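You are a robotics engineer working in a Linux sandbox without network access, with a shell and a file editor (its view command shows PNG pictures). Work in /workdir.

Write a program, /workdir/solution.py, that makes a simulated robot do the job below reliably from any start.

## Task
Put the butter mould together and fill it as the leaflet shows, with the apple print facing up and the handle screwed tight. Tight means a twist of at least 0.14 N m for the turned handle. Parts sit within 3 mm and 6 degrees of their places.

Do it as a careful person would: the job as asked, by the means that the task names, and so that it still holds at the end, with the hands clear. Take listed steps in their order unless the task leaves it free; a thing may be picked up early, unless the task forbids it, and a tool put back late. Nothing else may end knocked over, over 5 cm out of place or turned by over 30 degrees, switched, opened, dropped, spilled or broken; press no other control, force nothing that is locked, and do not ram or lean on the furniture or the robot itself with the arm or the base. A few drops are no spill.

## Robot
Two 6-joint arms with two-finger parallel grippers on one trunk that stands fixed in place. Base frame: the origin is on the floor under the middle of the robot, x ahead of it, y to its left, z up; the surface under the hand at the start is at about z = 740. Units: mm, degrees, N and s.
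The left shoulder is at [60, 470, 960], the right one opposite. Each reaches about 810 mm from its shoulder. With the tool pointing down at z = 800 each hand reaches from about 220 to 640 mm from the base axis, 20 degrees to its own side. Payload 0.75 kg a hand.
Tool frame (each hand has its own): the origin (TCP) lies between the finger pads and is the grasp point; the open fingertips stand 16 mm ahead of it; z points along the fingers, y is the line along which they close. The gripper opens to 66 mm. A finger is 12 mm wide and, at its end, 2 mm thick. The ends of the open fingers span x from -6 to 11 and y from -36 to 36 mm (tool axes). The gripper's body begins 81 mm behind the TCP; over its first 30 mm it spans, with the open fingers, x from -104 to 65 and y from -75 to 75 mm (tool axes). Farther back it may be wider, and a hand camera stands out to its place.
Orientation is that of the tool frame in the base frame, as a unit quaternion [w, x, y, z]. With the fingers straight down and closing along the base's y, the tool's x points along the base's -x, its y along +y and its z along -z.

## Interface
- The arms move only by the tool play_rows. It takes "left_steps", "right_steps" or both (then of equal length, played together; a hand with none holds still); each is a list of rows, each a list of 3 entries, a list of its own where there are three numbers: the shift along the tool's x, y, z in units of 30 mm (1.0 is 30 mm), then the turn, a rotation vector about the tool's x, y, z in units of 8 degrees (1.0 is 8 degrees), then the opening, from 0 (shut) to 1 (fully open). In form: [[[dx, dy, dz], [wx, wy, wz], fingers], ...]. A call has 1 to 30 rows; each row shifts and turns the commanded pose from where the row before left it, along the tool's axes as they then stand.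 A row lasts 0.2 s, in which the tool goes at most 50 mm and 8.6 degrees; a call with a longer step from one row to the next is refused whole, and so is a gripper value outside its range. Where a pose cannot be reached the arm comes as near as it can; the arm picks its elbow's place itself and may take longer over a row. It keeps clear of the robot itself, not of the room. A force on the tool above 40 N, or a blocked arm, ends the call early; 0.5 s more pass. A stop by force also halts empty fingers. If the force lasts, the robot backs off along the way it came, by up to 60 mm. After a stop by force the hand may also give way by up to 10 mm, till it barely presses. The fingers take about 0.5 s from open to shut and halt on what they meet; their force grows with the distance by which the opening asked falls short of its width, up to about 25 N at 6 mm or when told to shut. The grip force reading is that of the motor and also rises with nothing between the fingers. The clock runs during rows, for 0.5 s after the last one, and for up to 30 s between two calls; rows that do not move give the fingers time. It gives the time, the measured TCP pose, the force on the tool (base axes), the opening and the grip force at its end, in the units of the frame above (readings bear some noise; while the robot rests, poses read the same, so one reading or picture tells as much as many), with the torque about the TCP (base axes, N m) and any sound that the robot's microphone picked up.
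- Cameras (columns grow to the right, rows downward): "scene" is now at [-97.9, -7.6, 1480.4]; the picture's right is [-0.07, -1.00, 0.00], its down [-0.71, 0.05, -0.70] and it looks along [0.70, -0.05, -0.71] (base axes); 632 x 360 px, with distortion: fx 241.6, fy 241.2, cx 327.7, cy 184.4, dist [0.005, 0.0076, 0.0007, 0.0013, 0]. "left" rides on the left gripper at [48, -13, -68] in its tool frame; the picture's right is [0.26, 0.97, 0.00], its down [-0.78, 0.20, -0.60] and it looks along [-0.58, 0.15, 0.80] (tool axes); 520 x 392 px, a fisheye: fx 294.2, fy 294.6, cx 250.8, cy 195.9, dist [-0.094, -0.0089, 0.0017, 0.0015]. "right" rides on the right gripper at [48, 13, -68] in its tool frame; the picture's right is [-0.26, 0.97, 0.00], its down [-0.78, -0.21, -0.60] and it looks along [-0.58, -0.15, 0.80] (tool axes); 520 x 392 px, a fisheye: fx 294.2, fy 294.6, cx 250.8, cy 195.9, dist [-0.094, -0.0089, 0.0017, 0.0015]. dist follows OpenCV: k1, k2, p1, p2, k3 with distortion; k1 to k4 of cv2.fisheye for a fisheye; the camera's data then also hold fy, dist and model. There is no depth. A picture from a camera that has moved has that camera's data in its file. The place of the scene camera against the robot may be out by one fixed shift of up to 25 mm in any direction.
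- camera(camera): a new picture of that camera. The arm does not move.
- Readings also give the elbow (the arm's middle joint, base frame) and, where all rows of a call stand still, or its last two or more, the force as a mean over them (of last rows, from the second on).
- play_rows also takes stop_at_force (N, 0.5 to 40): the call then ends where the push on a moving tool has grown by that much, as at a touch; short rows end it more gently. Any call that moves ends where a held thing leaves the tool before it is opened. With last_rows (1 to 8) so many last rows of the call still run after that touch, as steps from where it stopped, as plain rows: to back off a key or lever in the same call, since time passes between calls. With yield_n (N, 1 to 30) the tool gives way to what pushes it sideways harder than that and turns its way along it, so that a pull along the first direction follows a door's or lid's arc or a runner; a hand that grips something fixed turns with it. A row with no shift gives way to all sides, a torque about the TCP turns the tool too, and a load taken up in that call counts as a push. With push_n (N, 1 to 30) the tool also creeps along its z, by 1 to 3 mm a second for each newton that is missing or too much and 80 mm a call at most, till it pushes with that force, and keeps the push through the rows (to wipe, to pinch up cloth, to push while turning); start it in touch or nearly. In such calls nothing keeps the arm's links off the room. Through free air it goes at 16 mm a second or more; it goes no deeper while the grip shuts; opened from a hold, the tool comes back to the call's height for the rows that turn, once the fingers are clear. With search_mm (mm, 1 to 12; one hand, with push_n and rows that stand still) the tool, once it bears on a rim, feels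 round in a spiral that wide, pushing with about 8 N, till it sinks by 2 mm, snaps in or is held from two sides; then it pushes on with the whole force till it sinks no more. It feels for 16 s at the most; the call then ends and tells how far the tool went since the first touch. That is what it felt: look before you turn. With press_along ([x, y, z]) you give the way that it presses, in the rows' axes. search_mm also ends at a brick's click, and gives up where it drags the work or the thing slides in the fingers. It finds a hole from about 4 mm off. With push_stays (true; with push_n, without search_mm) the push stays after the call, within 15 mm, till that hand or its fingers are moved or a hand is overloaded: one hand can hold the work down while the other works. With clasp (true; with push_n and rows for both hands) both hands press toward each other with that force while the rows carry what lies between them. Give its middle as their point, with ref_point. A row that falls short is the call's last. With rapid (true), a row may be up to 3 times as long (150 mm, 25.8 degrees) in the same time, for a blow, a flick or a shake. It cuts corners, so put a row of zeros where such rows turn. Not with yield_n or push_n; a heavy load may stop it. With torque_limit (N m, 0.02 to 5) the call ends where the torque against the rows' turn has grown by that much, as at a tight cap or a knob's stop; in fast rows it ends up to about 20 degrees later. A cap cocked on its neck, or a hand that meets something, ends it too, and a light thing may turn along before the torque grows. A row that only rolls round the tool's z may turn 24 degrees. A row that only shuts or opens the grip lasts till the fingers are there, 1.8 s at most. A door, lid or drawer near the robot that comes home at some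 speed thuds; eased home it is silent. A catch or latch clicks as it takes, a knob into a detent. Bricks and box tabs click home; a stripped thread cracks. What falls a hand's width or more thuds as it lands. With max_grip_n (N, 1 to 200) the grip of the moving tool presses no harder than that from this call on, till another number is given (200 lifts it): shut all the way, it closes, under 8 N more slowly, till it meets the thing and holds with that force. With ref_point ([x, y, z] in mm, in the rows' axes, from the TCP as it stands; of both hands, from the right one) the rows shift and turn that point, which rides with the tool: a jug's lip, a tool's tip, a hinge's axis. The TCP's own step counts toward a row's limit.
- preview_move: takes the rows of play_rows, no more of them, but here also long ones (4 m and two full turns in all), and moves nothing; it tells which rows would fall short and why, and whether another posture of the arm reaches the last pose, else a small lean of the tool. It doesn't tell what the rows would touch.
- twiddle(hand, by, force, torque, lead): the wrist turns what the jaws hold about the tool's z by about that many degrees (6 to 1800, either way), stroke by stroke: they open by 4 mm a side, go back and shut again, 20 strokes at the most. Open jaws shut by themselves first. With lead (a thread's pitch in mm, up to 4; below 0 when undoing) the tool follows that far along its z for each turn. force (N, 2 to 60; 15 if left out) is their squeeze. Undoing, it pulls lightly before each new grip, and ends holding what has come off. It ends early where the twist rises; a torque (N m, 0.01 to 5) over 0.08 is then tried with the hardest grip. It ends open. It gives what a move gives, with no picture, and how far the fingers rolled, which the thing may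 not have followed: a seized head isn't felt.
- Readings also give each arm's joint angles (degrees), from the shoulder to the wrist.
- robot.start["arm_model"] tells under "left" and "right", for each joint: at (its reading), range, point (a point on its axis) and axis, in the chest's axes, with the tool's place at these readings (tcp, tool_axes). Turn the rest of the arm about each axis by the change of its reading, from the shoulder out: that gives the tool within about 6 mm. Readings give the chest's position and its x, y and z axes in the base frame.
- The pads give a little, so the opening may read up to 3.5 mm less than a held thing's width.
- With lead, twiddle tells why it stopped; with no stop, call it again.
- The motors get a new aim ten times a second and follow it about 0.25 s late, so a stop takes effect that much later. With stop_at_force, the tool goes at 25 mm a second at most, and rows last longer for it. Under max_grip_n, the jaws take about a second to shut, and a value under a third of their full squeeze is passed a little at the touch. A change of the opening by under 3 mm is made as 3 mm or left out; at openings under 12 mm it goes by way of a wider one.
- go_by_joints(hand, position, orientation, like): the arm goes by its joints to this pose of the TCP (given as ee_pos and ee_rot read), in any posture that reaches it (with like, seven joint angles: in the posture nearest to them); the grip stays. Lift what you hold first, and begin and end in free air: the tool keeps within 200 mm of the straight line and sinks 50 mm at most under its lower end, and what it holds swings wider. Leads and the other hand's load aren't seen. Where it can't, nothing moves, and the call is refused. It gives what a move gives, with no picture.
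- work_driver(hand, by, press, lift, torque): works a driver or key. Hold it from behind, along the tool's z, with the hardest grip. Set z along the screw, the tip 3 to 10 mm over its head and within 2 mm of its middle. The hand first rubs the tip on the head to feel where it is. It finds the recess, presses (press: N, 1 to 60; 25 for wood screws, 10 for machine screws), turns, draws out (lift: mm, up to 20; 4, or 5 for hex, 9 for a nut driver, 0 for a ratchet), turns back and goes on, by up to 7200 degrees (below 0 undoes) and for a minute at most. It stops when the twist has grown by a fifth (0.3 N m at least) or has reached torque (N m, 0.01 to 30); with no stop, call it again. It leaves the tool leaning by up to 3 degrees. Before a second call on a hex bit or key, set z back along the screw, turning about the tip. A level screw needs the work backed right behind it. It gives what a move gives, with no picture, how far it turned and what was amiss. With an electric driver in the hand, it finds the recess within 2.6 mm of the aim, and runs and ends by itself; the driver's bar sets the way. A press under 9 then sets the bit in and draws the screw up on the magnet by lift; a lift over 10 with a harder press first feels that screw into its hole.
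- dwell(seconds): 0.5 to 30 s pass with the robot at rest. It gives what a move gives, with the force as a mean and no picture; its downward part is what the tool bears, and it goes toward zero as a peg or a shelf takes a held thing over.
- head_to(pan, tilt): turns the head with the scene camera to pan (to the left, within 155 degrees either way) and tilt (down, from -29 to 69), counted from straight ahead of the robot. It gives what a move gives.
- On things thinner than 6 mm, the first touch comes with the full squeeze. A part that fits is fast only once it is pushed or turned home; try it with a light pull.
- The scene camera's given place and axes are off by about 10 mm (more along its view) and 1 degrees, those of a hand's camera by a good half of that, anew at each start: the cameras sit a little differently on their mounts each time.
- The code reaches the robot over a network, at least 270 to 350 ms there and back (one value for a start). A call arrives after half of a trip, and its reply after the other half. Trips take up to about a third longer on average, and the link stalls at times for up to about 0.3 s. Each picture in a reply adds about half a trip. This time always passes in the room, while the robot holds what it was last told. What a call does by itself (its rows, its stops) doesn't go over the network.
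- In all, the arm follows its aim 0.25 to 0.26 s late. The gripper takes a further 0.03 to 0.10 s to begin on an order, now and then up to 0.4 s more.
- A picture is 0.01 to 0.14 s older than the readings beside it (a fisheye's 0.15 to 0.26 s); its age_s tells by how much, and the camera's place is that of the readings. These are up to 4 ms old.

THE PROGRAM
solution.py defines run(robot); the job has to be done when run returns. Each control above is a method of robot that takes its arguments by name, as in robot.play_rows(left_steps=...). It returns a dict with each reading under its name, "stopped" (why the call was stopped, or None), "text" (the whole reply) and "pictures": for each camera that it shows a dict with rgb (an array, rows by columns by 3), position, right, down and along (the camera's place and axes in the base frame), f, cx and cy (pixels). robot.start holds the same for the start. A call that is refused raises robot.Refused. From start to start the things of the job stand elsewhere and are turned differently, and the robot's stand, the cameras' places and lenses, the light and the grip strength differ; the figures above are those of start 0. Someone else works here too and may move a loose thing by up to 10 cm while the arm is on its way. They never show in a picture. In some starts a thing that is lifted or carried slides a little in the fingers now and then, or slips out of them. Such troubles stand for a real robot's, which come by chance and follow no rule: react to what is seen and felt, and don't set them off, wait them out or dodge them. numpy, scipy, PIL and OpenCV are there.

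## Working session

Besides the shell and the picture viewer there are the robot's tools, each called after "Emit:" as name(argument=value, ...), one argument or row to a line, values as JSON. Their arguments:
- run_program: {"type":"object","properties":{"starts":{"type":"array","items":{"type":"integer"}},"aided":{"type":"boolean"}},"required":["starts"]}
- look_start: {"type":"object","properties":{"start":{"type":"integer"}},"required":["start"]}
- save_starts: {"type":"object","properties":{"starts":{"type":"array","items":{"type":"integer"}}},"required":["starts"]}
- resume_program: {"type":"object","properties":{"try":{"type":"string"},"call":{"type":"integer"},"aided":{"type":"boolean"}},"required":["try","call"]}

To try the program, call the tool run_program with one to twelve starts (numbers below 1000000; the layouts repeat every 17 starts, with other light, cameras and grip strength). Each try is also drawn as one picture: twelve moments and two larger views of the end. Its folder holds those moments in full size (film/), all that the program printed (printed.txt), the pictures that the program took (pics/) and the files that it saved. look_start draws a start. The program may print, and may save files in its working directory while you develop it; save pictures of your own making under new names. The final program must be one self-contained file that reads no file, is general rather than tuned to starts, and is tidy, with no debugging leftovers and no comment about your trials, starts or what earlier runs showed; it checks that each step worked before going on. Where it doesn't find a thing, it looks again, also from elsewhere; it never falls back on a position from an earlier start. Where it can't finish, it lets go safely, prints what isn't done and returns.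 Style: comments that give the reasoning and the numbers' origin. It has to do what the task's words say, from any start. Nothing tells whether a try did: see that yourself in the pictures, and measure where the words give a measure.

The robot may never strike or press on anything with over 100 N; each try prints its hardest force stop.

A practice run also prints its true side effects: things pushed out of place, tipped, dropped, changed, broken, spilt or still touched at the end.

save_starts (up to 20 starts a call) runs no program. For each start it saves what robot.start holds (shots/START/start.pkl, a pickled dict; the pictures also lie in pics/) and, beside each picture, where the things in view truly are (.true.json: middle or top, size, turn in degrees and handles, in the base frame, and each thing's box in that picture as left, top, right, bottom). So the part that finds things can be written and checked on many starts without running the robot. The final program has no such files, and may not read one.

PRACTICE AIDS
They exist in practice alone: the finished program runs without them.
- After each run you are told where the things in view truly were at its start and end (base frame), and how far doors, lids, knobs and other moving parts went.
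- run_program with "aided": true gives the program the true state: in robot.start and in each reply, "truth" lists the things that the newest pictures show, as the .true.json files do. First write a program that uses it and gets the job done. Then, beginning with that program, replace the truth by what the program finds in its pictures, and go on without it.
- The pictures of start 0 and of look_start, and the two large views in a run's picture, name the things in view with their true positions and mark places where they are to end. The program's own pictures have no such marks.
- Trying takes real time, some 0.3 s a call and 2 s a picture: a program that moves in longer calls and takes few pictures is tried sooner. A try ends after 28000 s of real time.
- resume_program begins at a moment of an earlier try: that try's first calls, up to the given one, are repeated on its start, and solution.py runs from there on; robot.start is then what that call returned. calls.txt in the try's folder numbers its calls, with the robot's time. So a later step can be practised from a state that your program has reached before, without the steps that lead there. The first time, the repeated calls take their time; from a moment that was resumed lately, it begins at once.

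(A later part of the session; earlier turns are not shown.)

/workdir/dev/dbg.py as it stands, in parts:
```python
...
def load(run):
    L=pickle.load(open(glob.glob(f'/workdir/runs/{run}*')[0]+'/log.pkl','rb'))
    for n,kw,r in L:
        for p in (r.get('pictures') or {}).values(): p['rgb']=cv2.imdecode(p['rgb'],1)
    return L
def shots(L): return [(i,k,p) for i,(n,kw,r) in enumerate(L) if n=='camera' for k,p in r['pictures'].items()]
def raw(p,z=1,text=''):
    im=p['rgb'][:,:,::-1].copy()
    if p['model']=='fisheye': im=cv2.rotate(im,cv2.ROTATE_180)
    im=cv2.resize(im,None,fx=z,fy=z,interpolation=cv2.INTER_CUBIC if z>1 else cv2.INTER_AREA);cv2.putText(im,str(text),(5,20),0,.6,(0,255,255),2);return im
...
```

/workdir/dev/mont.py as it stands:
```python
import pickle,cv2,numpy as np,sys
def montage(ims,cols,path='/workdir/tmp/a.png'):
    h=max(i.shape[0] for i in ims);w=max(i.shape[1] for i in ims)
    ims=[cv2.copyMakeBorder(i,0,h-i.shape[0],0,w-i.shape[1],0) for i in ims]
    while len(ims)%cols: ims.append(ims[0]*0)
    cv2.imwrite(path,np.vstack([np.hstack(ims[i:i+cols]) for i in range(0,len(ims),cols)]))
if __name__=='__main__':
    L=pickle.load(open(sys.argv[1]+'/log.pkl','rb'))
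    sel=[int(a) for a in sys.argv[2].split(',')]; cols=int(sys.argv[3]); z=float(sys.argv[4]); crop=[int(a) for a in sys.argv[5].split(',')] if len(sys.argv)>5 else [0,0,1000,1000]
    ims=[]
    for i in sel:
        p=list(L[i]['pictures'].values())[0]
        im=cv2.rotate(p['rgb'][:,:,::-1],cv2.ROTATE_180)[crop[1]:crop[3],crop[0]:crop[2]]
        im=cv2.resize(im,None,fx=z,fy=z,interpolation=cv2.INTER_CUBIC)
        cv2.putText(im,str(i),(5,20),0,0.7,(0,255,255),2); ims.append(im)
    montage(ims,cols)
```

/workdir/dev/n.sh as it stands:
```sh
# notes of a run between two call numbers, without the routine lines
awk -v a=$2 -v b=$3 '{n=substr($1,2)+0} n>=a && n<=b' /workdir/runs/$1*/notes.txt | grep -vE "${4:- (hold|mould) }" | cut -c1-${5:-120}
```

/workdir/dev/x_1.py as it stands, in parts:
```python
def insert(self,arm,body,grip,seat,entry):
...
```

```bash
cd /workdir && cat src/e_find.py && cat dev/replay.py dev/rp.py dev/dbg.py
```

```text
# ------------------------------------------------------------ finding things

CELL = 4.0
GRID = np.stack(np.meshgrid(np.arange(160, 860, CELL), np.arange(-640, 640, CELL), indexing="ij"), -1)
ON_TABLE = np.array([1.0, 1.0, 0.02, 0.02, 0.02, 1.0])  # scales an uncertainty for a thing that stands level

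LYING = shift(z=16.7) @ turn(y=-90) @ shift(z=-21)  # the handle on its side
COUNTS = {"base": 1, "side": 2, "end": 2, "butter": 1, "print": 1, "press": 1, "clamp": 2, "handle": 1}
RACK_SLOTS = {"side": ("long rack", [turn(z=a) @ shift(y=-28.2, z=8) for a in (0, 180)]),
              "end": ("short rack", [turn(z=a) @ shift(x=-26.3, z=8) for a in (90, 270)])}
# How far a part may be off its place in what holds it.
PLAY = {"long rack": [3, 0.6, 0.1, 0.5, 0.05, 0.4], "short rack": [0.5, 2, 0.1, 0.05, 0.5, 0.7], "base": [0.4] * 6}


def guises(kind, count):
    """The ways in which so many parts of a kind may be met. Each is a group: a list of (kind, pose in the group)."""
    groups = [[(kind, LYING)]] if kind == "handle" else []
    if kind in RACK_SLOTS:
        name, slots = RACK_SLOTS[kind]
        groups.append([(name, np.eye(4))] + [(kind, T) for T in slots[:count]])
    return groups + [[(kind, np.eye(4))]]


def cells(P):
    """The grid cells under points, as an index."""
    i = np.clip(np.round((P[..., :2] - GRID[0, 0]) / CELL).astype(int), 0, np.array(GRID.shape[:2]) - 1)
    return i[..., 0], i[..., 1]


def votes(world, pictures, colour, height):
    """For each grid cell at a height: how many pictures show the colour there, and how many show table."""
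    points, yes, no = np.dstack([GRID, np.full(GRID.shape[:2], TABLE + height)]), 0.0, 0.0
    for picture in pictures:
        P = apply(inv(world.camera_of(picture).pose()), points)
        uv = picture.project(P)
        clear = picture.clear(uv) & (P[..., 2] > 0.4 * np.linalg.norm(P, axis=-1))
        yes = yes + clear * picture.sample(picture.maps[colour], uv)
        no = no + clear * picture.sample(picture.maps["table"], uv)
    return yes, no


def proposals(world, pictures, members, allowed, count):
    """Level poses at which a block of the group's size is filled with its colour and has table all round."""
    solids = [(SHAPES[kind], T) for kind, T in (members[1:] if "rack" in members[0][0] else members[:1])]
    corners = np.vstack([apply(T, (s.boxes if len(s.boxes) else s.blocks).reshape(-1, 3)) for s, T in solids])
    centre = (corners.min(0) + corners.max(0)) / 2 * [1, 1, 0]
    size = corners.max(0) - centre
    # The block looks the same from several sides; the group may not.
    lopsided = np.abs(sum(T[:2, 3] for _, T in members)).max() > 10
    spins = range(0, 360, 45) if members[0][1] is LYING else (0, 180) if lopsided else (0,)
    # Seen from the robot, a low cut shows where the block begins and a high one where it ends.
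    low, high = {"clamp": (0.6, 0.9), "handle": (0.35, 0.7)}.get(members[0][0], (0.25, 0.92))
    cuts = [votes(world, pictures, solids[-1][0].colour, share * size[2]) for share in (low, high)]
    yes, no = np.minimum(cuts[0][0], cuts[1][0]), np.maximum(cuts[0][1], cuts[1][1])
    filled, empty = yes / (yes + 3 * no + 0.2), no / (no + 0.2)
    reach = int(np.hypot(*size[:2]) / CELL) + 5
    window = np.dstack(np.meshgrid(*[np.arange(-reach, reach + 1) * CELL] * 2, indexing="ij"))
    yaws, score = np.arange(0, 180, 6.0), []
    for yaw in yaws:
        d = (np.abs(window @ turn(z=yaw)[:2, :2]) - size[:2]).max(-1)
        inside, ring = 1.0 * (d < 0), 1.0 * ((d > 3) & (d < 14))
        score.append(cv2.filter2D(filled, -1, inside / inside.sum()) + cv2.filter2D(empty, -1, ring / ring.sum()) - 1)
    score, found = np.where(allowed, score, -1), []
    for _ in range(count):
        i, a, b = np.unravel_index(score.argmax(), score.shape)
        if score[i, a, b] > 0.05:
            found.append([flat(*GRID[a, b], yaws[i] + spin) @ shift(*-centre) for spin in spins])
        alike = np.abs(wrap(2 * (yaws - yaws[i]))) < (50 if reach > 12 else 360)
        score[alike, max(a - 5, 0):a + 6, max(b - 5, 0):b + 6] = -1
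    return found


def map_table(world, pictures):
    """Notes where the table is bare or bears known things. Beyond that, as at the leaflet that
    leans at the back, anything is taken to rise at 60 degrees."""
    bare = cv2.morphologyEx((votes(world, pictures, "table", 0)[1] > 0.7).astype(np.uint8), cv2.MORPH_OPEN, np.ones((3, 3)))
    _, labels, stats, _ = cv2.connectedComponentsWithStats(bare, connectivity=4)
    largest = (labels == 1 + stats[1:, cv2.CC_STAT_AREA].argmax()).astype(np.uint8)
    top = cv2.fillConvexPoly(np.zeros_like(bare), cv2.convexHull(cv2.findNonZero(largest)), 1)
    level = np.dstack([GRID, np.full(GRID.shape[:2], TABLE + 10)])
    known = np.min([b.shape.distance(apply(inv(b.pose()), level)) for b in world.bodies], 0) < 25
    world.free = (top & (bare | known)) > 0
    unknown = (~world.free & ~known & (GRID[..., 0] > 450)).astype(np.uint8)
    world.relief = np.minimum(1.7 * CELL * cv2.distanceTransform(unknown, cv2.DIST_L2, 3), 200)


def hole_darkness(world, pictures, body):
    """How much darker than the rest a board is where the print board has its holes (log ratio)."""
    spots, ratios = np.array([(x, y, body.shape.boxes[0, 1, 2]) for y in (0, 18, -18) for x in (-38.8, 38.8)]), []
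    for picture in pictures:
        P = apply(inv(world.camera_of(picture).pose()) @ body.pose(), spots)
        if picture.fisheye and picture.clear(picture.project(P)).all() and np.linalg.norm(P[0]) < 480:
            shade = picture.sample(picture.maps["shade"], picture.project(P)[None])[0] / 3
            ratios.append(np.median(shade[2:]) - shade[:2].mean())
    return np.median(ratios) if ratios else 0.2


def suppose_group(world, members, T):
    """Puts the members into the world, standing on the table at about T."""
    kind, local = members[0]
    first = Body(world, kind, None, T @ local, np.zeros(6))
    # The butter may lie on its slate, or half on it.
    first.loosen({"butter": [4, 4, 4, 4, 4, 5], "handle": ON_TABLE * [4, 4, 1, 1, 1, 15]}.get(kind, ON_TABLE * [4, 4, 1, 1, 1, 5]), axes=T)
    return [first] + [Body(world, kind, first, local, PLAY[first.kind]) for kind, local in members[1:]]


def credit(world, pictures, bodies):
    """Fits supposed bodies to the pictures. Returns how well they fit (0 to 1)."""
    far = {p: np.linalg.norm(world.camera_of(p).pose()[:3, 3] - bodies[0].middle()) for p in pictures}
    fits, kind = [], bodies[0].kind
    for picture in sorted(pictures, key=far.get):
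        shares = [world.see(picture, body, 0.6) for body in bodies[::-1]]
        fits += [(share, 1 / far[picture]) for share, body in zip(shares, bodies[::-1])
                 if share is not None and "rack" not in body.kind]
        if len(fits) >= 6 or (len(fits) >= 3 and not any(share for share, _ in fits)):
            break
    P = np.vstack([apply(b.pose(), b.shape.skin) for b in bodies])
    others = [b for b in world.bodies if b not in bodies and b is not bodies[0].parent]
    if not fits or any(b.shape.distance(apply(inv(b.pose()), P)).min() < -1.5 for b in others):
        return 0.0
    shares, weights = np.array(fits).T
    score = (shares * weights).sum() / (weights.sum() + 0.25 * weights.mean())  # one picture alone proves less
    if kind in ("print", "press") and (hole_darkness(world, pictures, bodies[0]) > 0.2) != (kind == "print"):
        score *= 0.5
    return score


def find(world, pictures, members, near=None, radius=150.0):
    """Adds the best-fitting instance of a group to the world and returns its bodies, or None."""
    allowed = np.ones(GRID.shape[:2], bool) if near is None else np.linalg.norm(GRID - near[:2], axis=-1) < radius
    kind = members[0][0]
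    for body in world.bodies:
        if {kind, body.kind} != {"butter", "slate"}:
            level = np.dstack([GRID, np.full(GRID.shape[:2], min(body.middle()[2], TABLE + 30))])
            allowed &= body.shape.distance(apply(inv(body.pose()), level)) > 10
    before, best = world.save(), (0.55, None, None)
    for poses in proposals(world, pictures, members, allowed, 6):
        for T in poses:
            bodies = suppose_group(world, members, T)
            score = credit(world, pictures, bodies)
            if score > best[0]:
                best = score, bodies, world.save()
            world.restore(before)
        if best[0] > 0.8:
            break
    if best[1]:
        world.restore(best[2])
    note("find", [k for k, _ in members], best[1] and best[0], best[1] and best[1][0].middle())
    return best[1]


def find_in(world, pictures, kind, holder, local):
    """Adds a part to the world if the pictures show it at a given place in a rack or in the mould."""
    before = world.save()
    score = credit(world, pictures, [Body(world, kind, holder, local, np.add(PLAY[holder.kind], [1, 1, 0.5, 1, 1, 1]))])
    note("find in", kind, holder.kind, score)
    if score < 0.65:
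        world.restore(before)
    return score >= 0.65


"replay a logged run through the current solution.py: replay(run, hook)"
import sys;sys.path.insert(0,'/workdir/dev')
import dbg
from dbg import *
class Done(BaseException): pass
class Fake:
    class Refused(Exception): pass
    def __init__(s,L,stop): s.L=L;s.start=L[0][2];s.i=1;s.last=s.start;s.stop=stop
    def __getattr__(s,name):
        def g(**kw):
            if s.i>=len(s.L) or s.i>=s.stop: raise Done()
            if name=='camera':
                while s.L[s.i][0]!='camera': s.i+=1;print('skipped',s.i)
            elif s.L[s.i][0]=='camera': print('extra',s.i);return s.last
            r=s.L[s.i][2];s.i+=1
            if 'left_ee_pos' in r: s.last=r
            return r
        return g
def replay(run,stop=10**9,patch=None,quiet=0,own=False):
    src=open(glob.glob(f'/workdir/runs/{run}*')[0]+'/solution.py' if own else '/workdir/solution.py').read()
    G={};exec(compile(src,'solution.py','exec'),G);F=Fake(load(run),stop)
    G['Recorder'].dump=lambda s:None
    n0=G['note'];G['note']=lambda *a:n0(*a) if F.i>quiet else None
    W0=G['World'].__init__
    def init(s): W0(s);G['WORLD']=s
    G['World'].__init__=init
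    P0=G['Picture'].__init__;G['PICS']={}
    def pinit(s,*a,**k): P0(s,*a,**k);s.index=F.i;G['PICS']={**dict(list(G['PICS'].items())[-3:]),F.i:s}
    G['Picture'].__init__=pinit
    G['F']=F
    if patch: patch(G)
    try: G['run'](F)
    except Done: pass
    except G['Trouble'] as e: print('Trouble',e)
    return G
def trace(G,lo,hi,z=1.5):
    "print details of matches and draw overlays for pictures lo..hi"
    S=G['Sighting'];r0=S.refine;ims=G['IMS']=[]
    def refine(s,T,cov,x):
        r=r0(s,T,cov,x)
        if lo<=s.picture.index<=hi:
            kind=[k for k,v in G['SHAPES'].items() if v is s.shape]
            print('   ',s.picture.index,kind,'n',len(s.points),'view %.2f'%s.in_view,'x0',x,'x',r[0],'share %.2f col %.2f'%(r[3],s.colour_share(T@step(r[0]))))
        return r
    S.refine=refine
    o0=G['World'].observe
    def observe(s,p,*a,**k):
        r=o0(s,p,*a,**k)
        if lo<=p.index<=hi:
            im=overlay(s,p,z);cv2.putText(im,str(p.index),(5,20),0,.6,(0,255,255),2);ims.append(im)
        return r
    G['World'].observe=observe
if __name__=='__main__':
    lo,hi=int(sys.argv[2]),int(sys.argv[3]);z=float(sys.argv[4]) if len(sys.argv)>4 else 1.5
    G=replay(sys.argv[1],hi+1,lambda G:trace(G,lo,hi,z),lo,own='own' in sys.argv)
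    if G['IMS']: montage(G['IMS'],min(len(G['IMS']),2 if z>1.2 else 3))
"replay with its own solution, collecting (picture, camera-relative pose of a kind, world snapshot)"
from replay import *
def collect(run,kind,stop=10**9,own=True):
    out=[]
    def patch(G):
        f0=G['World'].follow
        def follow(s,p,b,*a,**k):
            r=f0(s,p,b,*a,**k)
            if b.kind==kind: out.append((p,inv(s.camera_of(p).pose())@b.pose(),r,p.index-1+G.get('OFFSET',0)))
            return r
        G['World'].follow=follow
    replay(run,stop,patch,10**9,own);return out
def crop(p,P,z=4,R=75):
    uv=p.project(P);c=uv.mean(0).round().astype(int)
    im=np.clip(p.rgb[:,:,::-1]*1.5,0,255).astype(np.uint8)
    im=cv2.resize(cv2.getRectSubPix(im,(2*R+1,2*R+1),tuple(map(float,c))),None,fx=z,fy=z,interpolation=cv2.INTER_CUBIC)
    for u in uv-c+R: cv2.circle(im,tuple(np.round((u+.5)*z*16-8).astype(int)),16,(0,255,0),-1,cv2.LINE_AA,4)
    return cv2.rotate(im,cv2.ROTATE_180)
if __name__=='__main__':
    O=collect('026_start14','handle',75)
    pickle.dump([({k:v for k,v in p.__dict__.items() if k!='arm'},T,r,i) for p,T,r,i in O],open('/workdir/tmp/h.pkl','wb'))
    print([(i,round(r,2)) for p,T,r,i in O])
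    montage([crop(p,apply(T,Sighting(p,SHAPES['handle'],T,[(SHAPES['handle'],T)]).points),3,85) for p,T,r,i in O if i in(422,426,428,439,444,452)],3)
import sys; sys.path.insert(0,'/workdir/dev')
from sol import *
import pickle,json,glob,time
from mont import montage
np.set_printoptions(suppress=True,linewidth=170,precision=2)
KIND={'mould base':'base','apple print board':'print','grooved side':'side','end board':'end','mould clamp':'clamp','butter block':'butter','pressing board':'press','turned handle':'handle','butter slate':'slate','short rack':'short rack','long rack':'long rack'}
def truepose(t):
    T=turn(z=t['yaw'])
    if t['name']=='turned handle' and t['tilt']>45: T=T@turn(y=-90)
    return pose(T[:3,:3],np.array(t['centre'][:2]+[np.mean(t['foot_top_z'])])-T[:3,2]*t['size'][2]/2)
def readq(r,side):
    w,x,y,z=r[side+'_ee_rot'];return solve_joints(side,pose(Rotation.from_quat([x,y,z,w]).as_matrix(),r[side+'_ee_pos']))
def overlay(W,pic,z=2,crop=None,mask=True,extra=()):
    im=pic.rgb[:,:,::-1].copy()*1.15
    if mask: im[pic.blocked]=im[pic.blocked]*.8+[40,0,20]
    im=cv2.resize(np.clip(im,0,255).astype(np.uint8),None,fx=z,fy=z,interpolation=cv2.INTER_CUBIC)
    C=inv(W.camera_of(pic).pose())
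    pts=[apply(C@b.pose(),W.sighting(pic,b.shape,C@b.pose(),[b]).points) for b in W.bodies]+list(extra)
    for P in pts:
        for u in pic.project(P): cv2.circle(im,tuple(np.round((u+.5)*z*16-8).astype(int)),int(12),(0,255,0),-1,cv2.LINE_AA,4)
    if pic.fisheye: im=cv2.rotate(im,cv2.ROTATE_180)
    if crop: im=im[int(crop[1]*z):int(crop[3]*z),int(crop[0]*z):int(crop[2]*z)]
    return im
def load(run):
    L=pickle.load(open(glob.glob(f'/workdir/runs/{run}*')[0]+'/log.pkl','rb'))
    for n,kw,r in L:
        for p in (r.get('pictures') or {}).values(): p['rgb']=cv2.imdecode(p['rgb'],1)
    return L
def shots(L): return [(i,k,p) for i,(n,kw,r) in enumerate(L) if n=='camera' for k,p in r['pictures'].items()]
def raw(p,z=1,text=''):
    im=p['rgb'][:,:,::-1].copy()
    if p['model']=='fisheye': im=cv2.rotate(im,cv2.ROTATE_180)
    im=cv2.resize(im,None,fx=z,fy=z,interpolation=cv2.INTER_CUBIC if z>1 else cv2.INTER_AREA);cv2.putText(im,str(text),(5,20),0,.6,(0,255,255),2);return im
def truths(s):
    from lay import layout
    return [t for t in layout(s) if t['name'] in KIND]
def replay_pics(L,W,A):
    "yield pictures of a log, keeping the arms' readings"
    for i,(n,kw,r) in enumerate(L):
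        if 'left_ee_pos' in r:
            for s,a in A.items(): a.moved_to(readq(r,s));a.width=r[s+'_gripper_width']
        if n=='camera':
            for k,p in r['pictures'].items(): yield i,k,p
```

```bash
cd /workdir && cat src/d_world.py src/c_vision.py
```

```text
# ----------------------------------------------------------------- estimator
# The arms read several degrees off, and the fits leave about a millimetre of play. So one Kalman
# filter carries everything that is uncertain: each arm's joint offsets, each camera's mount and
# each part's pose, as a tree of frames. Every picture corrects all of them together.

class Frame:
    """A pose relative to a parent frame (None: the room), with six uncertain numbers."""

    def __init__(self, world, parent, local, sigma):
        self.world, self.parent, self.local = world, parent, local
        self.slot = slice(len(world.cov), len(world.cov) + 6)
        world.frames.append(self)
        world.cov = np.pad(world.cov, (0, 6))
        world.cov[self.slot, self.slot] = np.diag(np.square(sigma))

    def pose(self):
        return self.local if self.parent is None else self.parent.pose() @ self.local

    def own_motion(self):
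        return adjoint(self.pose())

    def motion(self):
        """How this frame moves in the room with each of the filter's numbers."""
        G = np.zeros((6, len(self.world.cov))) if self.parent is None else self.parent.motion()
        G[:, self.slot] = self.own_motion()
        return G

    def relative(self, other):
        """How this frame moves against another (None: the room), in its own axes."""
        return adjoint(inv(self.pose())) @ (self.motion() - (0 if other is None else other.motion()))

    def correct(self, x):
        self.local = self.local @ step(x)

    def loosen(self, sigma, keep=1.0, axes=None):
        """Adds uncertainty along the given axes (a pose in the room); keep is the share of the old error that stays."""
        A = np.eye(6) if axes is None else adjoint(inv(self.pose()) @ axes)
        F, cov = A @ np.diag(np.ones(6) * keep) @ np.linalg.inv(A), self.world.cov
        cov[self.slot] = F @ cov[self.slot]
        cov[:, self.slot] = cov[:, self.slot] @ F.T
        cov[self.slot, self.slot] += A @ np.diag(np.square(sigma)) @ A.T

    def set_pose(self, T):
        self.local = T if self.parent is None else inv(self.parent.pose()) @ T

    def attach(self, parent):
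        """From now on this frame moves with another one."""
        T, F = self.pose(), np.eye(len(self.world.cov))
        F[self.slot] = self.relative(parent)
        self.world.cov = F @ self.world.cov @ F.T
        self.parent = parent
        self.set_pose(T)

    def rides_on(self, other):
        return self is other or (self.parent is not None and self.parent.rides_on(other))

    def group(self):
        """The bodies that move with this frame, itself first if it is one."""
        return sorted((b for b in self.world.bodies if b.rides_on(self)), key=lambda b: b is not self)


class Joints(Frame):
    """The end of an arm; its uncertain numbers are the offsets of the six joint readings."""

    def __init__(self, world, parent, side, q):
        super().__init__(world, parent, chain(side, q)[0], [1.0, 0.8, 0.8, 2.5, 2.5, 2.5])
        self.side, self.q, self.offset = side, q, np.zeros(6)

    def own_motion(self):
        _, points, axes = chain(self.side, self.q + self.offset)
        return adjoint(self.parent.pose()) @ np.vstack([np.radians(np.cross(points, axes)).T, axes.T])

    def correct(self, x):
        self.offset = self.offset + x
        self.local = chain(self.side, self.q + self.offset)[0]


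class Body(Frame):
    def __init__(self, world, kind, parent, local, sigma):
        super().__init__(world, parent, local, sigma)
        self.kind, self.shape, self.home = kind, SHAPES[kind], self.pose()
        world.bodies.append(self)

    def middle(self):
        return apply(self.pose(), self.shape.middle)

    def root(self):
        """The rack or the base that this body stands in; else the body itself."""
        return self.parent if isinstance(self.parent, Body) else self


class Linkage:
    """The frames of one arm: its foot, its joints, the tool and the camera on it."""

    # The cameras' nominal mounts, from the poses that come with their pictures.
    MOUNT = {"left": (47.362, -12.531, -67.542, -31.157, -23.953, 72.406),
             "right": (47.593, 12.637, -68.495, -25.668, -33.379, 100.801)}
    DRIFT = np.array([0.7, 0.7, 0.7, 0.17, 0.17, 0.17])  # what fixed joint offsets leave unexplained

    def __init__(self, world, side, q):
        self.world, self.side, self.width = world, side, 66.0
        self.foot = Frame(world, None, np.eye(4), [9.0, 3.0, 2.5, 0.25, 0.35, 0.1])
        self.joints = Joints(world, self.foot, side, q)
        self.tool = Frame(world, self.joints, np.eye(4), self.DRIFT)
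        self.camera = Frame(world, self.tool, step(self.MOUNT[side]), [5, 5, 5, 0.4, 0.4, 0.4])
        world.arms.append(self)

    @property
    def q(self):
        return self.joints.q

    @property
    def other(self):
        return self.world.arms[self is self.world.arms[0]]

    def moved_to(self, q):
        """Takes new joint readings. The unexplained part of the error is forgotten over some 25 degrees of travel."""
        keep = np.exp(-np.linalg.norm((q - self.q) * [1, 1, 1, 0.5, 0.5, 0.5]) / 25 - 0.01)
        self.joints.q = q
        self.joints.correct(np.zeros(6))
        self.tool.local = step(keep * unstep(self.tool.local))
        self.tool.loosen(self.DRIFT * np.sqrt(1 - keep ** 2), keep)

    def joints_for(self, T):
        """The readings at which the tool truly has pose T (or each pose of a stack)."""
        return solve_joints(self.side, inv(self.foot.local) @ T @ inv(self.tool.local)) - self.joints.offset

    def pose_at(self, q):
        """The tool's true pose at the readings q."""
        return self.foot.local @ chain(self.side, q + self.joints.offset)[0] @ self.tool.local

    def hulls(self):
        """The arm as convex clouds of points in the room."""
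        T, points = self.tool.pose(), chain(self.side, self.q)[1]
        palm = np.array([(x, y, z) for x in (-60, 0, 70) for y in (-75, 0, 75) for z in (-81, -130)])
        ball = 55 * np.vstack([np.eye(3), -np.eye(3)])
        links = [(points[0], points[2]), (points[2], points[3]), (points[3], apply(T, (0, 0, -120)))]
        return ([apply(T, h) for h in Fingers(self.width).hulls()],
                [apply(T, palm)] + [(np.linspace(a, b, 5)[:, None] + ball).reshape(-1, 3) for a, b in links])


class World:
    def __init__(self):
        self.cov, self.frames, self.bodies, self.arms = np.zeros((0, 0)), [], [], []
        self.random = np.random.default_rng(0)
        self.scene_camera, self.handled = None, collections.Counter()  # how often each kind of part was picked up
        self.relief = np.zeros(GRID.shape[:2])  # heights of unknown things on the table

    def save(self):
        return self.cov.copy(), list(self.bodies), [(f, dict(f.__dict__)) for f in self.frames]

    def restore(self, saved):
        self.cov, self.bodies, self.frames = saved[0].copy(), list(saved[1]), [f for f, _ in saved[2]]
        for frame, state in saved[2]:
            frame.__dict__.update(state)

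    def camera_of(self, picture):
        """The picture's camera, with its arm set back to where it was at the time."""
        if picture.arm is None:
            return self.scene_camera
        if not np.array_equal(picture.arm.q, picture.joints):
            picture.arm.moved_to(picture.joints)
        return picture.arm.camera

    @contextlib.contextmanager
    def reviewing(self):
        """Old pictures set the arms back; this brings them up to date afterwards."""
        now = [arm.q for arm in self.arms]
        yield
        for arm, q in zip(self.arms, now):
            arm.moved_to(q)

    def mask_robot(self, picture):
        to_camera, mask = inv(self.camera_of(picture).pose()), picture.blocked.astype(np.uint8)
        for arm in self.arms:
            fingers, rest = arm.hulls()
            for hull in fingers if arm is picture.arm else fingers + rest:
                P = apply(to_camera, hull)
                P = P[P[:, 2] > -0.2 * np.linalg.norm(P, axis=1)] if arm is picture.arm else P[P[:, 2] > 20]
                if len(P) > 2:
                    cv2.fillConvexPoly(mask, cv2.convexHull(picture.project(P).round().astype(np.int32)), 1)
        picture.blocked = cv2.dilate(mask, cv2.getStructuringElement(cv2.MORPH_ELLIPSE, (9, 9))) > 0

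    def absorb(self, H, information, pull):
        """The Kalman update for a measurement of the six numbers H x, given in information form."""
        gain = self.cov @ H.T @ np.linalg.inv(np.eye(6) + information @ H @ self.cov @ H.T)
        x = gain @ pull
        cov = self.cov - gain @ information @ H @ self.cov
        self.cov = (cov + cov.T) / 2
        for frame in self.frames:
            frame.correct(x[frame.slot])

    def sighting(self, picture, shape, T, ignore=()):
        """What the picture should show of a shape at T (camera's axes), among the known bodies."""
        to_camera, others = inv(self.camera_of(picture).pose()), [(shape, T)]
        here = apply(T, shape.middle)
        for body in self.bodies:
            U = to_camera @ body.pose()
            there = apply(U, body.shape.middle)
            apart = np.arccos(np.clip(unit(here) @ unit(there), -1, 1))
            if body not in ignore and apart < 1.6 * (shape.radius / np.linalg.norm(here) + body.shape.radius / np.linalg.norm(there)):
                others.append((body.shape, U))
        return Sighting(picture, shape, T, others)

    def match(self, picture, frame, sight, least=0.55, present=False):
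        """Fits a frame's shape to the picture and, if it fits, corrects the filter.

        sight(T) gives the Sighting for a pose; present says that the thing is known to be in view.
        Returns the share of edges found; None if too little is in view.
        """
        camera = self.camera_of(picture)
        T, H = inv(camera.pose()) @ frame.pose(), frame.relative(camera)
        cov, seen = H @ self.cov @ H.T, sight(T)
        if len(seen.points) < 20:
            return None
        _, normal, J = seen.linearise(T)
        spread = np.sqrt(np.einsum("nij,jk,nik->n", J, cov, J).mean())  # in pixels
        # A search over 5 pixels and 3 mm wide can mistake one edge for another unless most of the shape is in view.
        wide = spread > 5 and np.trace(cov[:3, :3]) + np.trace(cov[3:, 3:]) * np.radians(seen.shape.radius / 2) ** 2 > 3 ** 2
        doubtful = wide and not present
        fits = [seen.refine(T, cov, np.zeros(6))] if spread < 12 or present else []
        if spread > 1.2 and (not doubtful or seen.in_view >= 0.5):
            for by_colour in (True, False, False) if present and wide else (True, False) if present else (True,):
                x = seen.search(T, cov, self.random, by_colour)
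                there = sight(T @ step(x))
                if len(there.points) >= 20:
                    fits.append(there.refine(T, cov, x))
        if not fits:
            return None
        x, information, pull, share = max(fits, key=lambda fit: fit[3])
        if doubtful:
            if seen.in_view < 0.5 and share < 0.8:
                return None
            least = max(least, 0.7)
        if share >= least:
            self.absorb(H, information, pull)
            if np.abs(x).max() > 1.5:
                # A large correction is not linear in the filter's numbers: make the rest of it as well.
                H = frame.relative(camera)
                rest = unstep(inv(inv(camera.pose()) @ frame.pose()) @ T @ step(x))
                x = self.cov @ H.T @ np.linalg.solve(H @ self.cov @ H.T + 1e-6 * np.eye(6), rest)
                for f in self.frames:
                    f.correct(x[f.slot])
        return share if share >= least else 0.0 if seen.in_view > 0.25 else None

    def in_view(self, picture, body):
        seen = self.sighting(picture, body.shape, inv(self.camera_of(picture).pose()) @ body.pose(), [body])
        return len(seen.points) >= 30 and seen.in_view > 0.15 and np.linalg.norm(self.camera_of(picture).pose()[:3, 3] - body.middle()) < 330

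    def see(self, picture, body, least=0.55, present=False):
        return self.match(picture, body, lambda T: self.sighting(picture, body.shape, T, [body]), least, present)

    def follow(self, picture, body, loosen, plays, enough):
        """Matches a body that may have moved. loosen(play) widens the search for each of the plays in turn, until
        the fit is good enough; a wider search has to fit clearly better. Returns the share of edges found."""
        before, best = self.save(), (0.0, 0.0, None)
        for k, play in enumerate(plays):
            loosen(play)
            share = self.see(picture, body, 0.55 + 0.06 * k, present=True) or 0.0
            if share - 0.05 * k > best[0]:
                best = share - 0.05 * k, share, self.save()
            self.restore(before)
            if best[1] >= enough:
                break
        self.restore(best[2] or before)
        return best[1]

    def observe(self, picture, skip=()):
        """Matches all bodies near enough to be measured, the largest in the picture first."""
        eye = self.camera_of(picture).pose()[:3, 3]
        size = {b: b.shape.radius / np.linalg.norm(b.middle() - eye) for b in self.bodies}
        near = [b for b in self.bodies if np.linalg.norm(b.middle() - eye) < 520 and b not in skip]
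        return {b: self.see(picture, b) for b in sorted(near, key=size.get, reverse=True)}


# ------------------------------------------------------------------ pictures

class Picture:
    """One camera picture with its lens model and the colour maps that the search works on."""

    def __init__(self, data, arm=None):
        self.arm, self.joints = arm, arm and arm.q.copy()
        self.focal, self.centre = np.array([data["f"], data["fy"]]), np.array([data["cx"], data["cy"]])
        self.lens, self.fisheye = data["dist"], data["model"] == "fisheye"
        self.rgb = cv2.GaussianBlur(np.asarray(data["rgb"], np.float32), (0, 0), 0.6)
        self.size = np.array(self.rgb.shape[1::-1])
        self.blocked = self.rgb.max(2) < 6  # the black corners of a fisheye; the robot is added later
        r, g, b = cv2.split(self.rgb)
        # Warmth is counted from the blue table's own, which takes out the colour cast: then slate
        # shows 0.12, the racks 0.19, wood and butter over 0.28. Green tells butter from wood.
        warmth, green = (r - b) / (r + b + 20), (g - b) / np.maximum(r - b, 10)
        blue = warmth[warmth < -0.04]
        warmth = warmth - (np.median(blue) if blue.size > 0.03 * r.size else -0.11)
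        table, warm, yellow = 1 - ramp(warmth, 0.03, 0.08), ramp(warmth, 0.17, 0.3), ramp(green, 0.57, 0.68)
        bright = self.rgb.max(2) / np.percentile(self.rgb.max(2), 75)
        self.maps = {"wood": warm * (1 - yellow), "butter": warm * yellow, "table": table,
                     "grey": (1 - table) * (1 - ramp(warmth, 0.22, 0.34)),
                     "dark": (1 - warm) * (1 - ramp(bright, 0.4, 0.65)), "shade": np.log(self.rgb.mean(2) + 12) * 3}
        self.slopes = {}

    def project(self, P):
        """Pixels of points given in the camera's axes (OpenCV's two lens models)."""
        k, xy = self.lens, P[..., :2]
        if self.fisheye:
            r = np.hypot(P[..., 0], P[..., 1]) + 1e-9
            angle = np.minimum(np.arctan2(r, P[..., 2]), 1.4)
            xy = xy * (angle * np.polyval([*k[3::-1], 1], angle ** 2) / r)[..., None]
        else:
            xy = xy / np.maximum(P[..., 2:], 1.0)
            r = np.minimum((xy * xy).sum(-1, keepdims=True), 9.0)
            xy = xy * (1 + r * (k[0] + r * k[1]) + 2 * (xy @ [k[3], k[2]])[..., None]) + r * [k[3], k[2]]
        return xy * self.focal + self.centre

    def sample(self, image, uv, outside=0.0):
        """The image's values at pixels of shape (..., n, 2)."""
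        grid = uv.reshape(-1, uv.shape[-2], 2).astype(np.float32)
        values = cv2.remap(image, grid, None, cv2.INTER_LINEAR, borderValue=(outside,) * 4)
        return values.reshape(uv.shape[:-1] + image.shape[2:])

    def clear(self, uv):
        """Which pixels lie well inside the picture and are not covered by the robot."""
        i = np.clip(uv, 0, self.size - 1).astype(int)
        return ((uv > 5) & (uv < self.size - 6)).all(-1) & ~self.blocked[i[..., 1], i[..., 0]]

    def slope(self, name, blur):
        """Gradient of a colour map, scaled so that a full step gives 1 at any blur."""
        if (name, blur) not in self.slopes:
            gy, gx = np.gradient(cv2.GaussianBlur(self.maps[name].astype(np.float32), (0, 0), blur))
            self.slopes[name, blur] = np.dstack([gx, gy]) * np.float32(2.5 * np.hypot(blur, 0.8))
        return self.slopes[name, blur]

    def find_edges(self, uv, normal, spread):
        """How far along each normal the likeliest edge lies, in pixels, and how sure it is (0 to 1)."""
        k = np.arange(-int(2.5 * spread) - 2.5, int(2.5 * spread) + 2.6, 0.5)
        lines = uv[:, None] + k[:, None] * normal[:, None]
        along = (normal[:, ::-1] * [1, -1])[:, None]
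        colours = sum(self.sample(self.rgb, lines + j * along) for j in (-1.5, -0.5, 0.5, 1.5)) / 4
        change = np.linalg.norm(colours[:, 3:] - colours[:, :-3], axis=2)
        contrast = change / (np.linalg.norm(colours[:, 3:] + colours[:, :-3], axis=2) / 2 + 30)
        before, here, after, contrast, k = change[:, :-2], change[:, 1:-1], change[:, 2:], contrast[:, 1:-1], k[2:-3] + 0.25
        sure = (here >= before) & (here > after) & (contrast > 0.025)  # 2.5 % is above the grain
        sure = sure * contrast ** 2 / (contrast ** 2 + 0.06 ** 2)
        best = np.arange(len(uv)), (sure * np.exp(-0.5 * (k / spread) ** 2)).argmax(1)
        between = 0.25 * (before - after)[best] / np.minimum((before - 2 * here + after)[best], -1e-6)
        return k[best[1]] + np.clip(between, -0.25, 0.25), sure[best]


class Sighting:
    """The edges of a shape that a picture should show when the shape has pose T in the camera's axes."""

    def __init__(self, picture, shape, T, others=()):
        self.picture, self.shape = picture, shape
        columns = shape.outline(inv(T)[:3, 3])
        P = apply(T, np.vstack([columns[0], shape.skin]))
        seen = picture.clear(picture.project(P)) & (P[:, 2] > 0.35 * np.linalg.norm(P, axis=1))
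        n = len(columns[0])
        for other, U in others:
            i = np.nonzero(seen[:n] if other is shape and U is T else seen)[0]
            seen[i] = ~other.hides(inv(U)[:3, 3], apply(inv(U), P[i]))
        self.points, self.along, self.out, self.edge = (c[seen[:n]] for c in columns)
        self.weight = np.where(self.out.any(1), 1.0, shape.inner)
        self.skin, self.in_view = shape.skin[seen[n:]], seen[n:].mean()

    def linearise(self, T):
        """Pixels and normals of the edge points, and how the pixels move with a small step of T."""
        P, R, project = apply(T, self.points), T[:3, :3], self.picture.project
        uv = project(P)
        move = np.stack([(project(P + 0.01 * R[:, i]) - uv) / 0.01 for i in range(3)], -1)
        normal = unit(np.einsum("nij,nj->ni", move, self.along))[:, ::-1] * [1, -1]
        normal *= np.where(np.einsum("ni,nij,nj->n", normal, move, self.out) < 0, -1, 1)[:, None]
        return uv, normal, np.concatenate([move, np.radians(np.cross(self.points[:, None], move))], -1)

    def search(self, T, cov, random, by_colour):
        """The step from T, drawn from its covariance, that lays the edges best on the picture's.

        Against the table the part's colour leads it best; wood on wood shows in shade only.
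        """
        picture, colour = self.picture, self.shape.colour
        values, vectors = np.linalg.eigh(cov)
        root, x = vectors * np.sqrt(np.maximum(values, 0)), np.zeros(6)
        pick = random.permutation(len(self.points))[:160]
        rim = self.out[pick].any(1)
        _, normal, J = (c[pick] for c in self.linearise(T))
        spread = np.sqrt(((J @ root) ** 2).sum((1, 2)).mean())
        draws = random.normal(size=(int(np.clip(150 * spread, 300, 2500)) * (1 if by_colour else 2), 6)) * 1.2
        for blur in [b for b in ((8, 4, 2) if by_colour else (2,)) if b < 0.6 * spread] + [2, 1, 1, 1]:
            steps = draws @ root.T
            R = Rotation.from_rotvec(steps[:, 3:], degrees=True).as_matrix()
            uv = picture.project(apply(T, self.points[pick] @ R.transpose(0, 2, 1) + steps[:, None, :3]))
            # Across the silhouette the part's colour has to end; inner edges only change in shade.
            score = np.clip(-(picture.sample(picture.slope(colour, blur), uv) * normal).sum(-1), -0.3, 0.8) * rim * by_colour
            if blur <= 2:
                score = score + 0.6 * np.tanh(np.abs((picture.sample(picture.slope("shade", blur), uv) * normal).sum(-1)) * 2)
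            elite = draws[np.argsort(0.004 * (draws ** 2).sum(1) - score.mean(1))[:20]]
            x = root @ elite[0]
            scatter = (random.normal(size=(280, 20)) @ (elite - elite.mean(0))) / 7
            draws = np.vstack([elite, elite[random.integers(10, size=280)] + scatter
                               + random.normal(size=(280, 6)) * 0.3 * blur / max(spread, 1)])
        return x

    def refine(self, T, cov, x):
        """Gauss-Newton from step x. Gives the step, the picture's information on it and the share of edges found."""
        for spread in (2.0, 1.4, 1.0, 1.0):
            uv, normal, J = self.linearise(T @ step(x))
            J = np.einsum("ni,nij->nj", normal, J)
            offset, sure = self.picture.find_edges(uv, normal, spread)
            offset, previous = offset + J @ x, x
            for _ in range(3):
                miss = offset - J @ x
                weight = sure / (1 + (miss / (0.6 * spread)) ** 2) ** 2 * self.weight
                # An edge's points share its error (about 0.3 pixel), so a long edge counts little more than a short one.
                weight /= 0.3 ** 2 * (2 + 0.5 * np.bincount(self.edge, weight)[self.edge])
                information, pull = J.T @ (J * weight[:, None]), J.T @ (weight * offset)
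                x = cov @ np.linalg.solve(np.eye(6) + information @ cov, pull)
        found = np.minimum(2 * sure, 1) * (np.abs(offset - J @ x) < 1.1)
        share = np.average(found, weights=self.weight)
        return x, information, pull, share * ramp(self.colour_share(T @ step(x)), 0.2, 0.7)

    def colour_share(self, T):
        """The share of the part's surface that shows its colour."""
        uv = self.picture.project(apply(T, self.skin))
        return self.picture.sample(self.picture.maps[self.shape.colour], uv[None]).mean() if len(uv) else 1.0
```

```bash
cd /workdir && sh dev/n.sh 030_start22 345 640 " (hold|mould|gripped|at|confirm) " 110; python - <<'E'
import sys;sys.path.insert(0,'dev')
from dbg import *
L=load('030_start22');S=shots(L)
print([(i,k[0]) for i,k,p in S if i<160])
ims=[raw(p,0.8,i) for i,k,p in S if i in(80,121,123,125,137,140,147,149,151)]
montage(ims,3)
E
```

```text
[346] hover [-0.5 -0.2 34.4 0.2 0.2 0.0]
[349] hover [-0.6 -0.3 25.8 0.2 0.0 -0.1]
[350] down 18 [-0.8 -0.3 17.2 -0.1 0.1 0.1] [-2.4 2.8 -2.3]
[351] down 6 [-1.1 0.4 9.1 -0.1 0.3 0.1] [-5.5 9.2 1.0]
[352] down -1 [-0.5 -0.4 5.8 -0.0 0.2 -0.1] [-7.2 11.9 4.9]
[353] feel : it sank and bears again, or is held from [0.8, 0.1, -5.0]
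[354] end [1.5 -0.4 0.9 0.3 1.3 0.0]
[357] seated side 0.92 [2.2 -0.5 1.4 0.1 0.8 0.2] [np.False_]
[357] plan side 0.0 left [3.5 0.0 64.0 0.0 180.0 0.0] 0
[371] wait [0.5 6.0 53.8 1.3 -0.0 0.2]
[376] hover [0.0 -0.5 29.4 -0.1 0.0 -0.1]
[381] hover [0.2 -0.1 24.9 -0.1 0.0 -0.3]
[382] down 18 [0.9 -0.3 20.2 0.1 -0.1 0.0] [-2.5 4.2 -2.4]
[383] down 6 [-0.2 0.3 6.0 0.2 0.1 0.3] [2.2 -4.6 -0.3]
[384] down -1 [0.7 -0.1 1.8 0.0 -0.2 0.2] [-2.0 2.2 -1.6]
[385] end [-0.6 -0.0 1.1 0.0 -0.2 -0.3]
[388] seated side 0.8 [-1.0 0.1 1.4 -0.4 -0.6 -0.4] [np.False_, np.False_]
[388] plan end 1.47 right [0.0 1.4 62.0 -107.3 107.3 33.8] 0
[404] wait [-0.9 3.4 82.4 2.5 -0.5 0.1]
[409] hover [0.1 0.8 77.2 -0.1 0.1 0.0]
[412] hover [1.0 -0.2 70.7 -0.3 -0.1 0.0]
[413] down 62 [0.7 -0.8 63.5 0.1 0.1 0.3] [-0.4 -1.7 -0.5]
[414] down 53 [1.5 -1.2 54.3 -0.1 0.1 -0.0] [-1.9 -6.4 -1.5]
[415] down 44 [-0.4 -0.2 46.3 0.0 0.1 0.1] [-1.9 -6.2 -0.1]
[416] down 32 [0.6 -1.1 30.7 -0.2 -0.3 0.1] [-0.6 -2.1 -2.8]
[417] down 20 [0.2 0.7 23.5 0.2 0.2 -0.0] [-1.4 -1.7 1.5]
[418] down 8 [0.6 0.7 8.3 -0.0 0.0 -0.1] [0.2 2.0 -0.9]
[419] down -1 [0.0 0.4 2.1 -0.1 0.1 -0.1] [-0.4 0.2 1.7]
[420] end [-0.4 2.7 1.5 0.6 -0.1 0.8]
[423] seated end 0.83 [-0.4 1.6 -0.3 -0.1 -0.3 0.5] [np.True_, np.False_]
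[423] STRAIGHTEN left
[437] plan end 0.35 right [0.0 4.8 59.5 116.4 -116.4 20.5] 0
[452] wait [-0.7 1.6 89.1 0.5 -0.1 0.3]
[456] hover [-2.4 -1.2 76.9 -0.3 -0.1 -0.4]
[459] hover [-1.6 0.1 70.5 0.3 0.1 -0.1]
[460] down 62 [0.7 -1.5 63.5 -0.2 -0.3 -0.0] [1.8 3.3 1.3]
[461] down 53 [0.8 -1.0 54.1 -0.1 -0.1 -0.1] [-1.2 -1.6 -0.4]
[462] down 44 [-0.4 0.0 44.9 0.0 -0.1 0.0] [0.0 0.5 -0.6]
[463] down 32 [-0.1 -0.4 33.3 -0.1 -0.1 0.0] [-2.1 -4.2 -1.2]
[464] down 20 [-0.3 -0.3 20.9 0.0 -0.1 -0.3] [-2.3 -3.5 -0.7]
[465] down 8 [0.1 -1.7 9.4 -0.1 0.0 -0.1] [0.1 -0.9 -0.6]
[466] down -1 [-0.3 -2.0 2.2 -0.2 -0.1 0.1] [-0.4 -1.6 1.4]
[467] end [-0.2 -2.3 0.8 -0.5 0.0 0.4]
[470] seated end 0.92 [-0.3 -1.6 1.0 0.5 0.7 0.4] [np.True_, np.False_]
[470] STRAIGHTEN left
[483] plan clamp 6.19 right [-0.0 14.4 43.8 -100.8 100.8 41.8] -45
[483] nearer clamp 6.19 7.47 carry right [-182.8 -25.6 0.0 0.0 0.0 -6.4] -45
[502] set down [1.7 0.5 1.4 0.2 -0.3 -0.2]
[505] plan clamp 0.07 right [0.0 4.4 42.6 124.7 -124.7 5.4] 0
[522] wait [1.2 1.9 48.4 -0.3 0.0 0.2]
[524] hover [0.9 0.3 34.7 0.2 -0.1 0.2]
[529] hover [-0.4 -0.2 29.2 -0.4 -0.2 -0.1]
[530] down 20 [-0.7 0.8 20.9 0.2 0.1 -0.2] [1.6 2.3 -0.7]
[531] down 8 [0.1 0.5 9.5 0.4 0.2 -0.2] [1.9 3.0 0.5]
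[532] down -1 [0.5 1.5 4.9 0.8 0.2 0.2] [-6.6 -8.9 0.3]
[533] end [0.3 0.6 4.2 -0.0 0.2 0.2]
[533] AGAIN clamp [0.3 0.6 4.2 -0.0 0.2 0.2]
[535] wait [0.5 -0.8 37.9 -0.1 0.3 0.0]
[537] hover [-0.4 0.1 35.7 0.2 0.0 -0.3]
[540] hover [-0.1 -0.1 28.9 -0.0 0.2 -0.1]
[541] down 20 [1.0 0.5 21.5 0.2 -0.1 -0.1] [-4.8 -5.6 -1.8]
[542] down 8 [-0.2 -0.6 10.0 -0.0 -0.1 -0.1] [-5.5 -7.8 -1.5]
[543] down -1 [0.8 1.8 1.2 0.1 -0.1 -0.2] [3.4 3.1 2.5]
[544] end [0.6 0.4 0.6 -1.2 -0.2 -0.2]
[547] seated clamp 0.7 [0.5 0.4 0.0 -0.4 -0.6 0.5] [np.False_, np.False_]
[547] plan clamp 0.07 right [-0.0 -2.6 43.2 124.7 124.7 -5.4] 0
[559] wait [-1.4 -4.0 46.2 -0.1 0.6 0.5]
[562] hover [0.0 -0.6 36.1 -0.3 -0.0 0.2]
[565] hover [-0.5 0.1 28.0 0.7 0.0 -0.3]
[566] down 20 [-2.5 1.1 17.1 0.3 0.2 0.0] [3.0 6.5 -1.1]
[567] down 8 [-1.1 0.1 8.9 0.2 0.0 -0.3] [2.2 6.3 1.1]
[568] down -1 [-1.1 -0.7 -0.3 -0.1 -0.1 0.0] [-0.1 -0.3 -0.9]
[569] end [-0.1 -0.7 -0.3 0.3 -0.0 -0.7]
[572] seated clamp 0.57 [0.1 -0.5 -1.9 1.1 0.2 -0.4] [np.False_, np.False_]
[572] plan butter 0.0 right [3.5 0.0 48.0 0.0 180.0 0.0] 0
[584] wait [-1.0 -5.7 78.1 -0.3 -0.4 -0.0]
[587] hover [-1.6 -0.6 63.9 0.1 0.4 0.1]
[589] hover [-1.6 0.0 60.0 0.0 0.2 0.2]
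[590] down 50 [-1.3 0.5 51.7 0.0 0.0 0.1] [-0.5 0.5 -2.5]
[591] down 38 [-0.4 -1.5 43.0 -0.5 -0.4 -0.1] [-2.2 -4.5 -2.8]
[592] end [-0.5 -1.5 42.5 -0.5 -0.4 0.1]
[592] AGAIN butter [-0.5 -1.5 42.5 -0.5 -0.4 0.1]
[594] wait [-1.5 0.5 67.6 0.1 0.1 -0.2]
[597] hover [-0.8 -0.6 65.9 -0.2 -0.1 -0.1]
[602] hover [-0.0 -0.1 57.6 -0.1 -0.3 -0.0]
[603] down 50 [-1.2 0.4 49.6 -0.1 -0.0 -0.0] [4.6 9.8 -1.6]
[604] down 38 [-1.9 1.2 39.6 0.0 0.2 0.0] [-4.1 -7.2 -4.0]
[605] down 26 [-1.2 1.2 27.7 0.0 0.2 0.0] [-3.1 -5.5 -3.6]
[606] down 22.82 [-1.7 1.0 25.1 0.1 0.1 0.0] [-4.7 -8.6 -3.2]
[607] end [-1.9 1.0 24.7 0.3 0.5 -0.0]
[610] seated butter 0.9 [1.7 1.5 -4.9 1.2 -2.1 0.8] [np.False_, np.False_]
[610] TROUBLE the butter is not seen in its seat
[618] LOST short rack
[618] LOST short rack
[618] find ['slate'] None None
[618] plan butter inf None
[618] nearer butter inf inf carry None
[618] TROUBLE the butter is out of reach
[626] LOST press
[626] LOST butter
[626] find ['butter'] None None
[626] find in butter base 0.92
[626] find ['press'] None None
[626] find ['slate'] None None
[(4, 's'), (7, 'l'), (9, 'l'), (11, 'l'), (13, 'l'), (15, 'l'), (17, 'l'), (21, 'r'), (23, 'r'), (25, 'r'), (27, 'r'), (29, 'r'), (31, 'r'), (33, 'r'), (35, 'r'), (37, 'r'), (39, 'r'), (41, 'r'), (43, 'r'), (46, 'l'), (48, 'l'), (50, 'l'), (52, 'l'), (54, 'l'), (56, 'l'), (58, 'l'), (60, 's'), (62, 'l'), (65, 'l'), (71, 'l'), (73, 'l'), (80, 'l'), (84, 'r'), (87, 'r'), (93, 'r'), (95, 'r'), (103, 'r'), (105, 'r'), (107, 'r'), (113, 'r'), (115, 'r'), (121, 'r'), (125, 'l'), (130, 'l'), (132, 'l'), (134, 'l'), (137, 'l'), (140, 'l'), (147, 'l'), (151, 'l'), (153, 'l'), (155, 'l'), (157, 'l'), (159, 'l')]
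```

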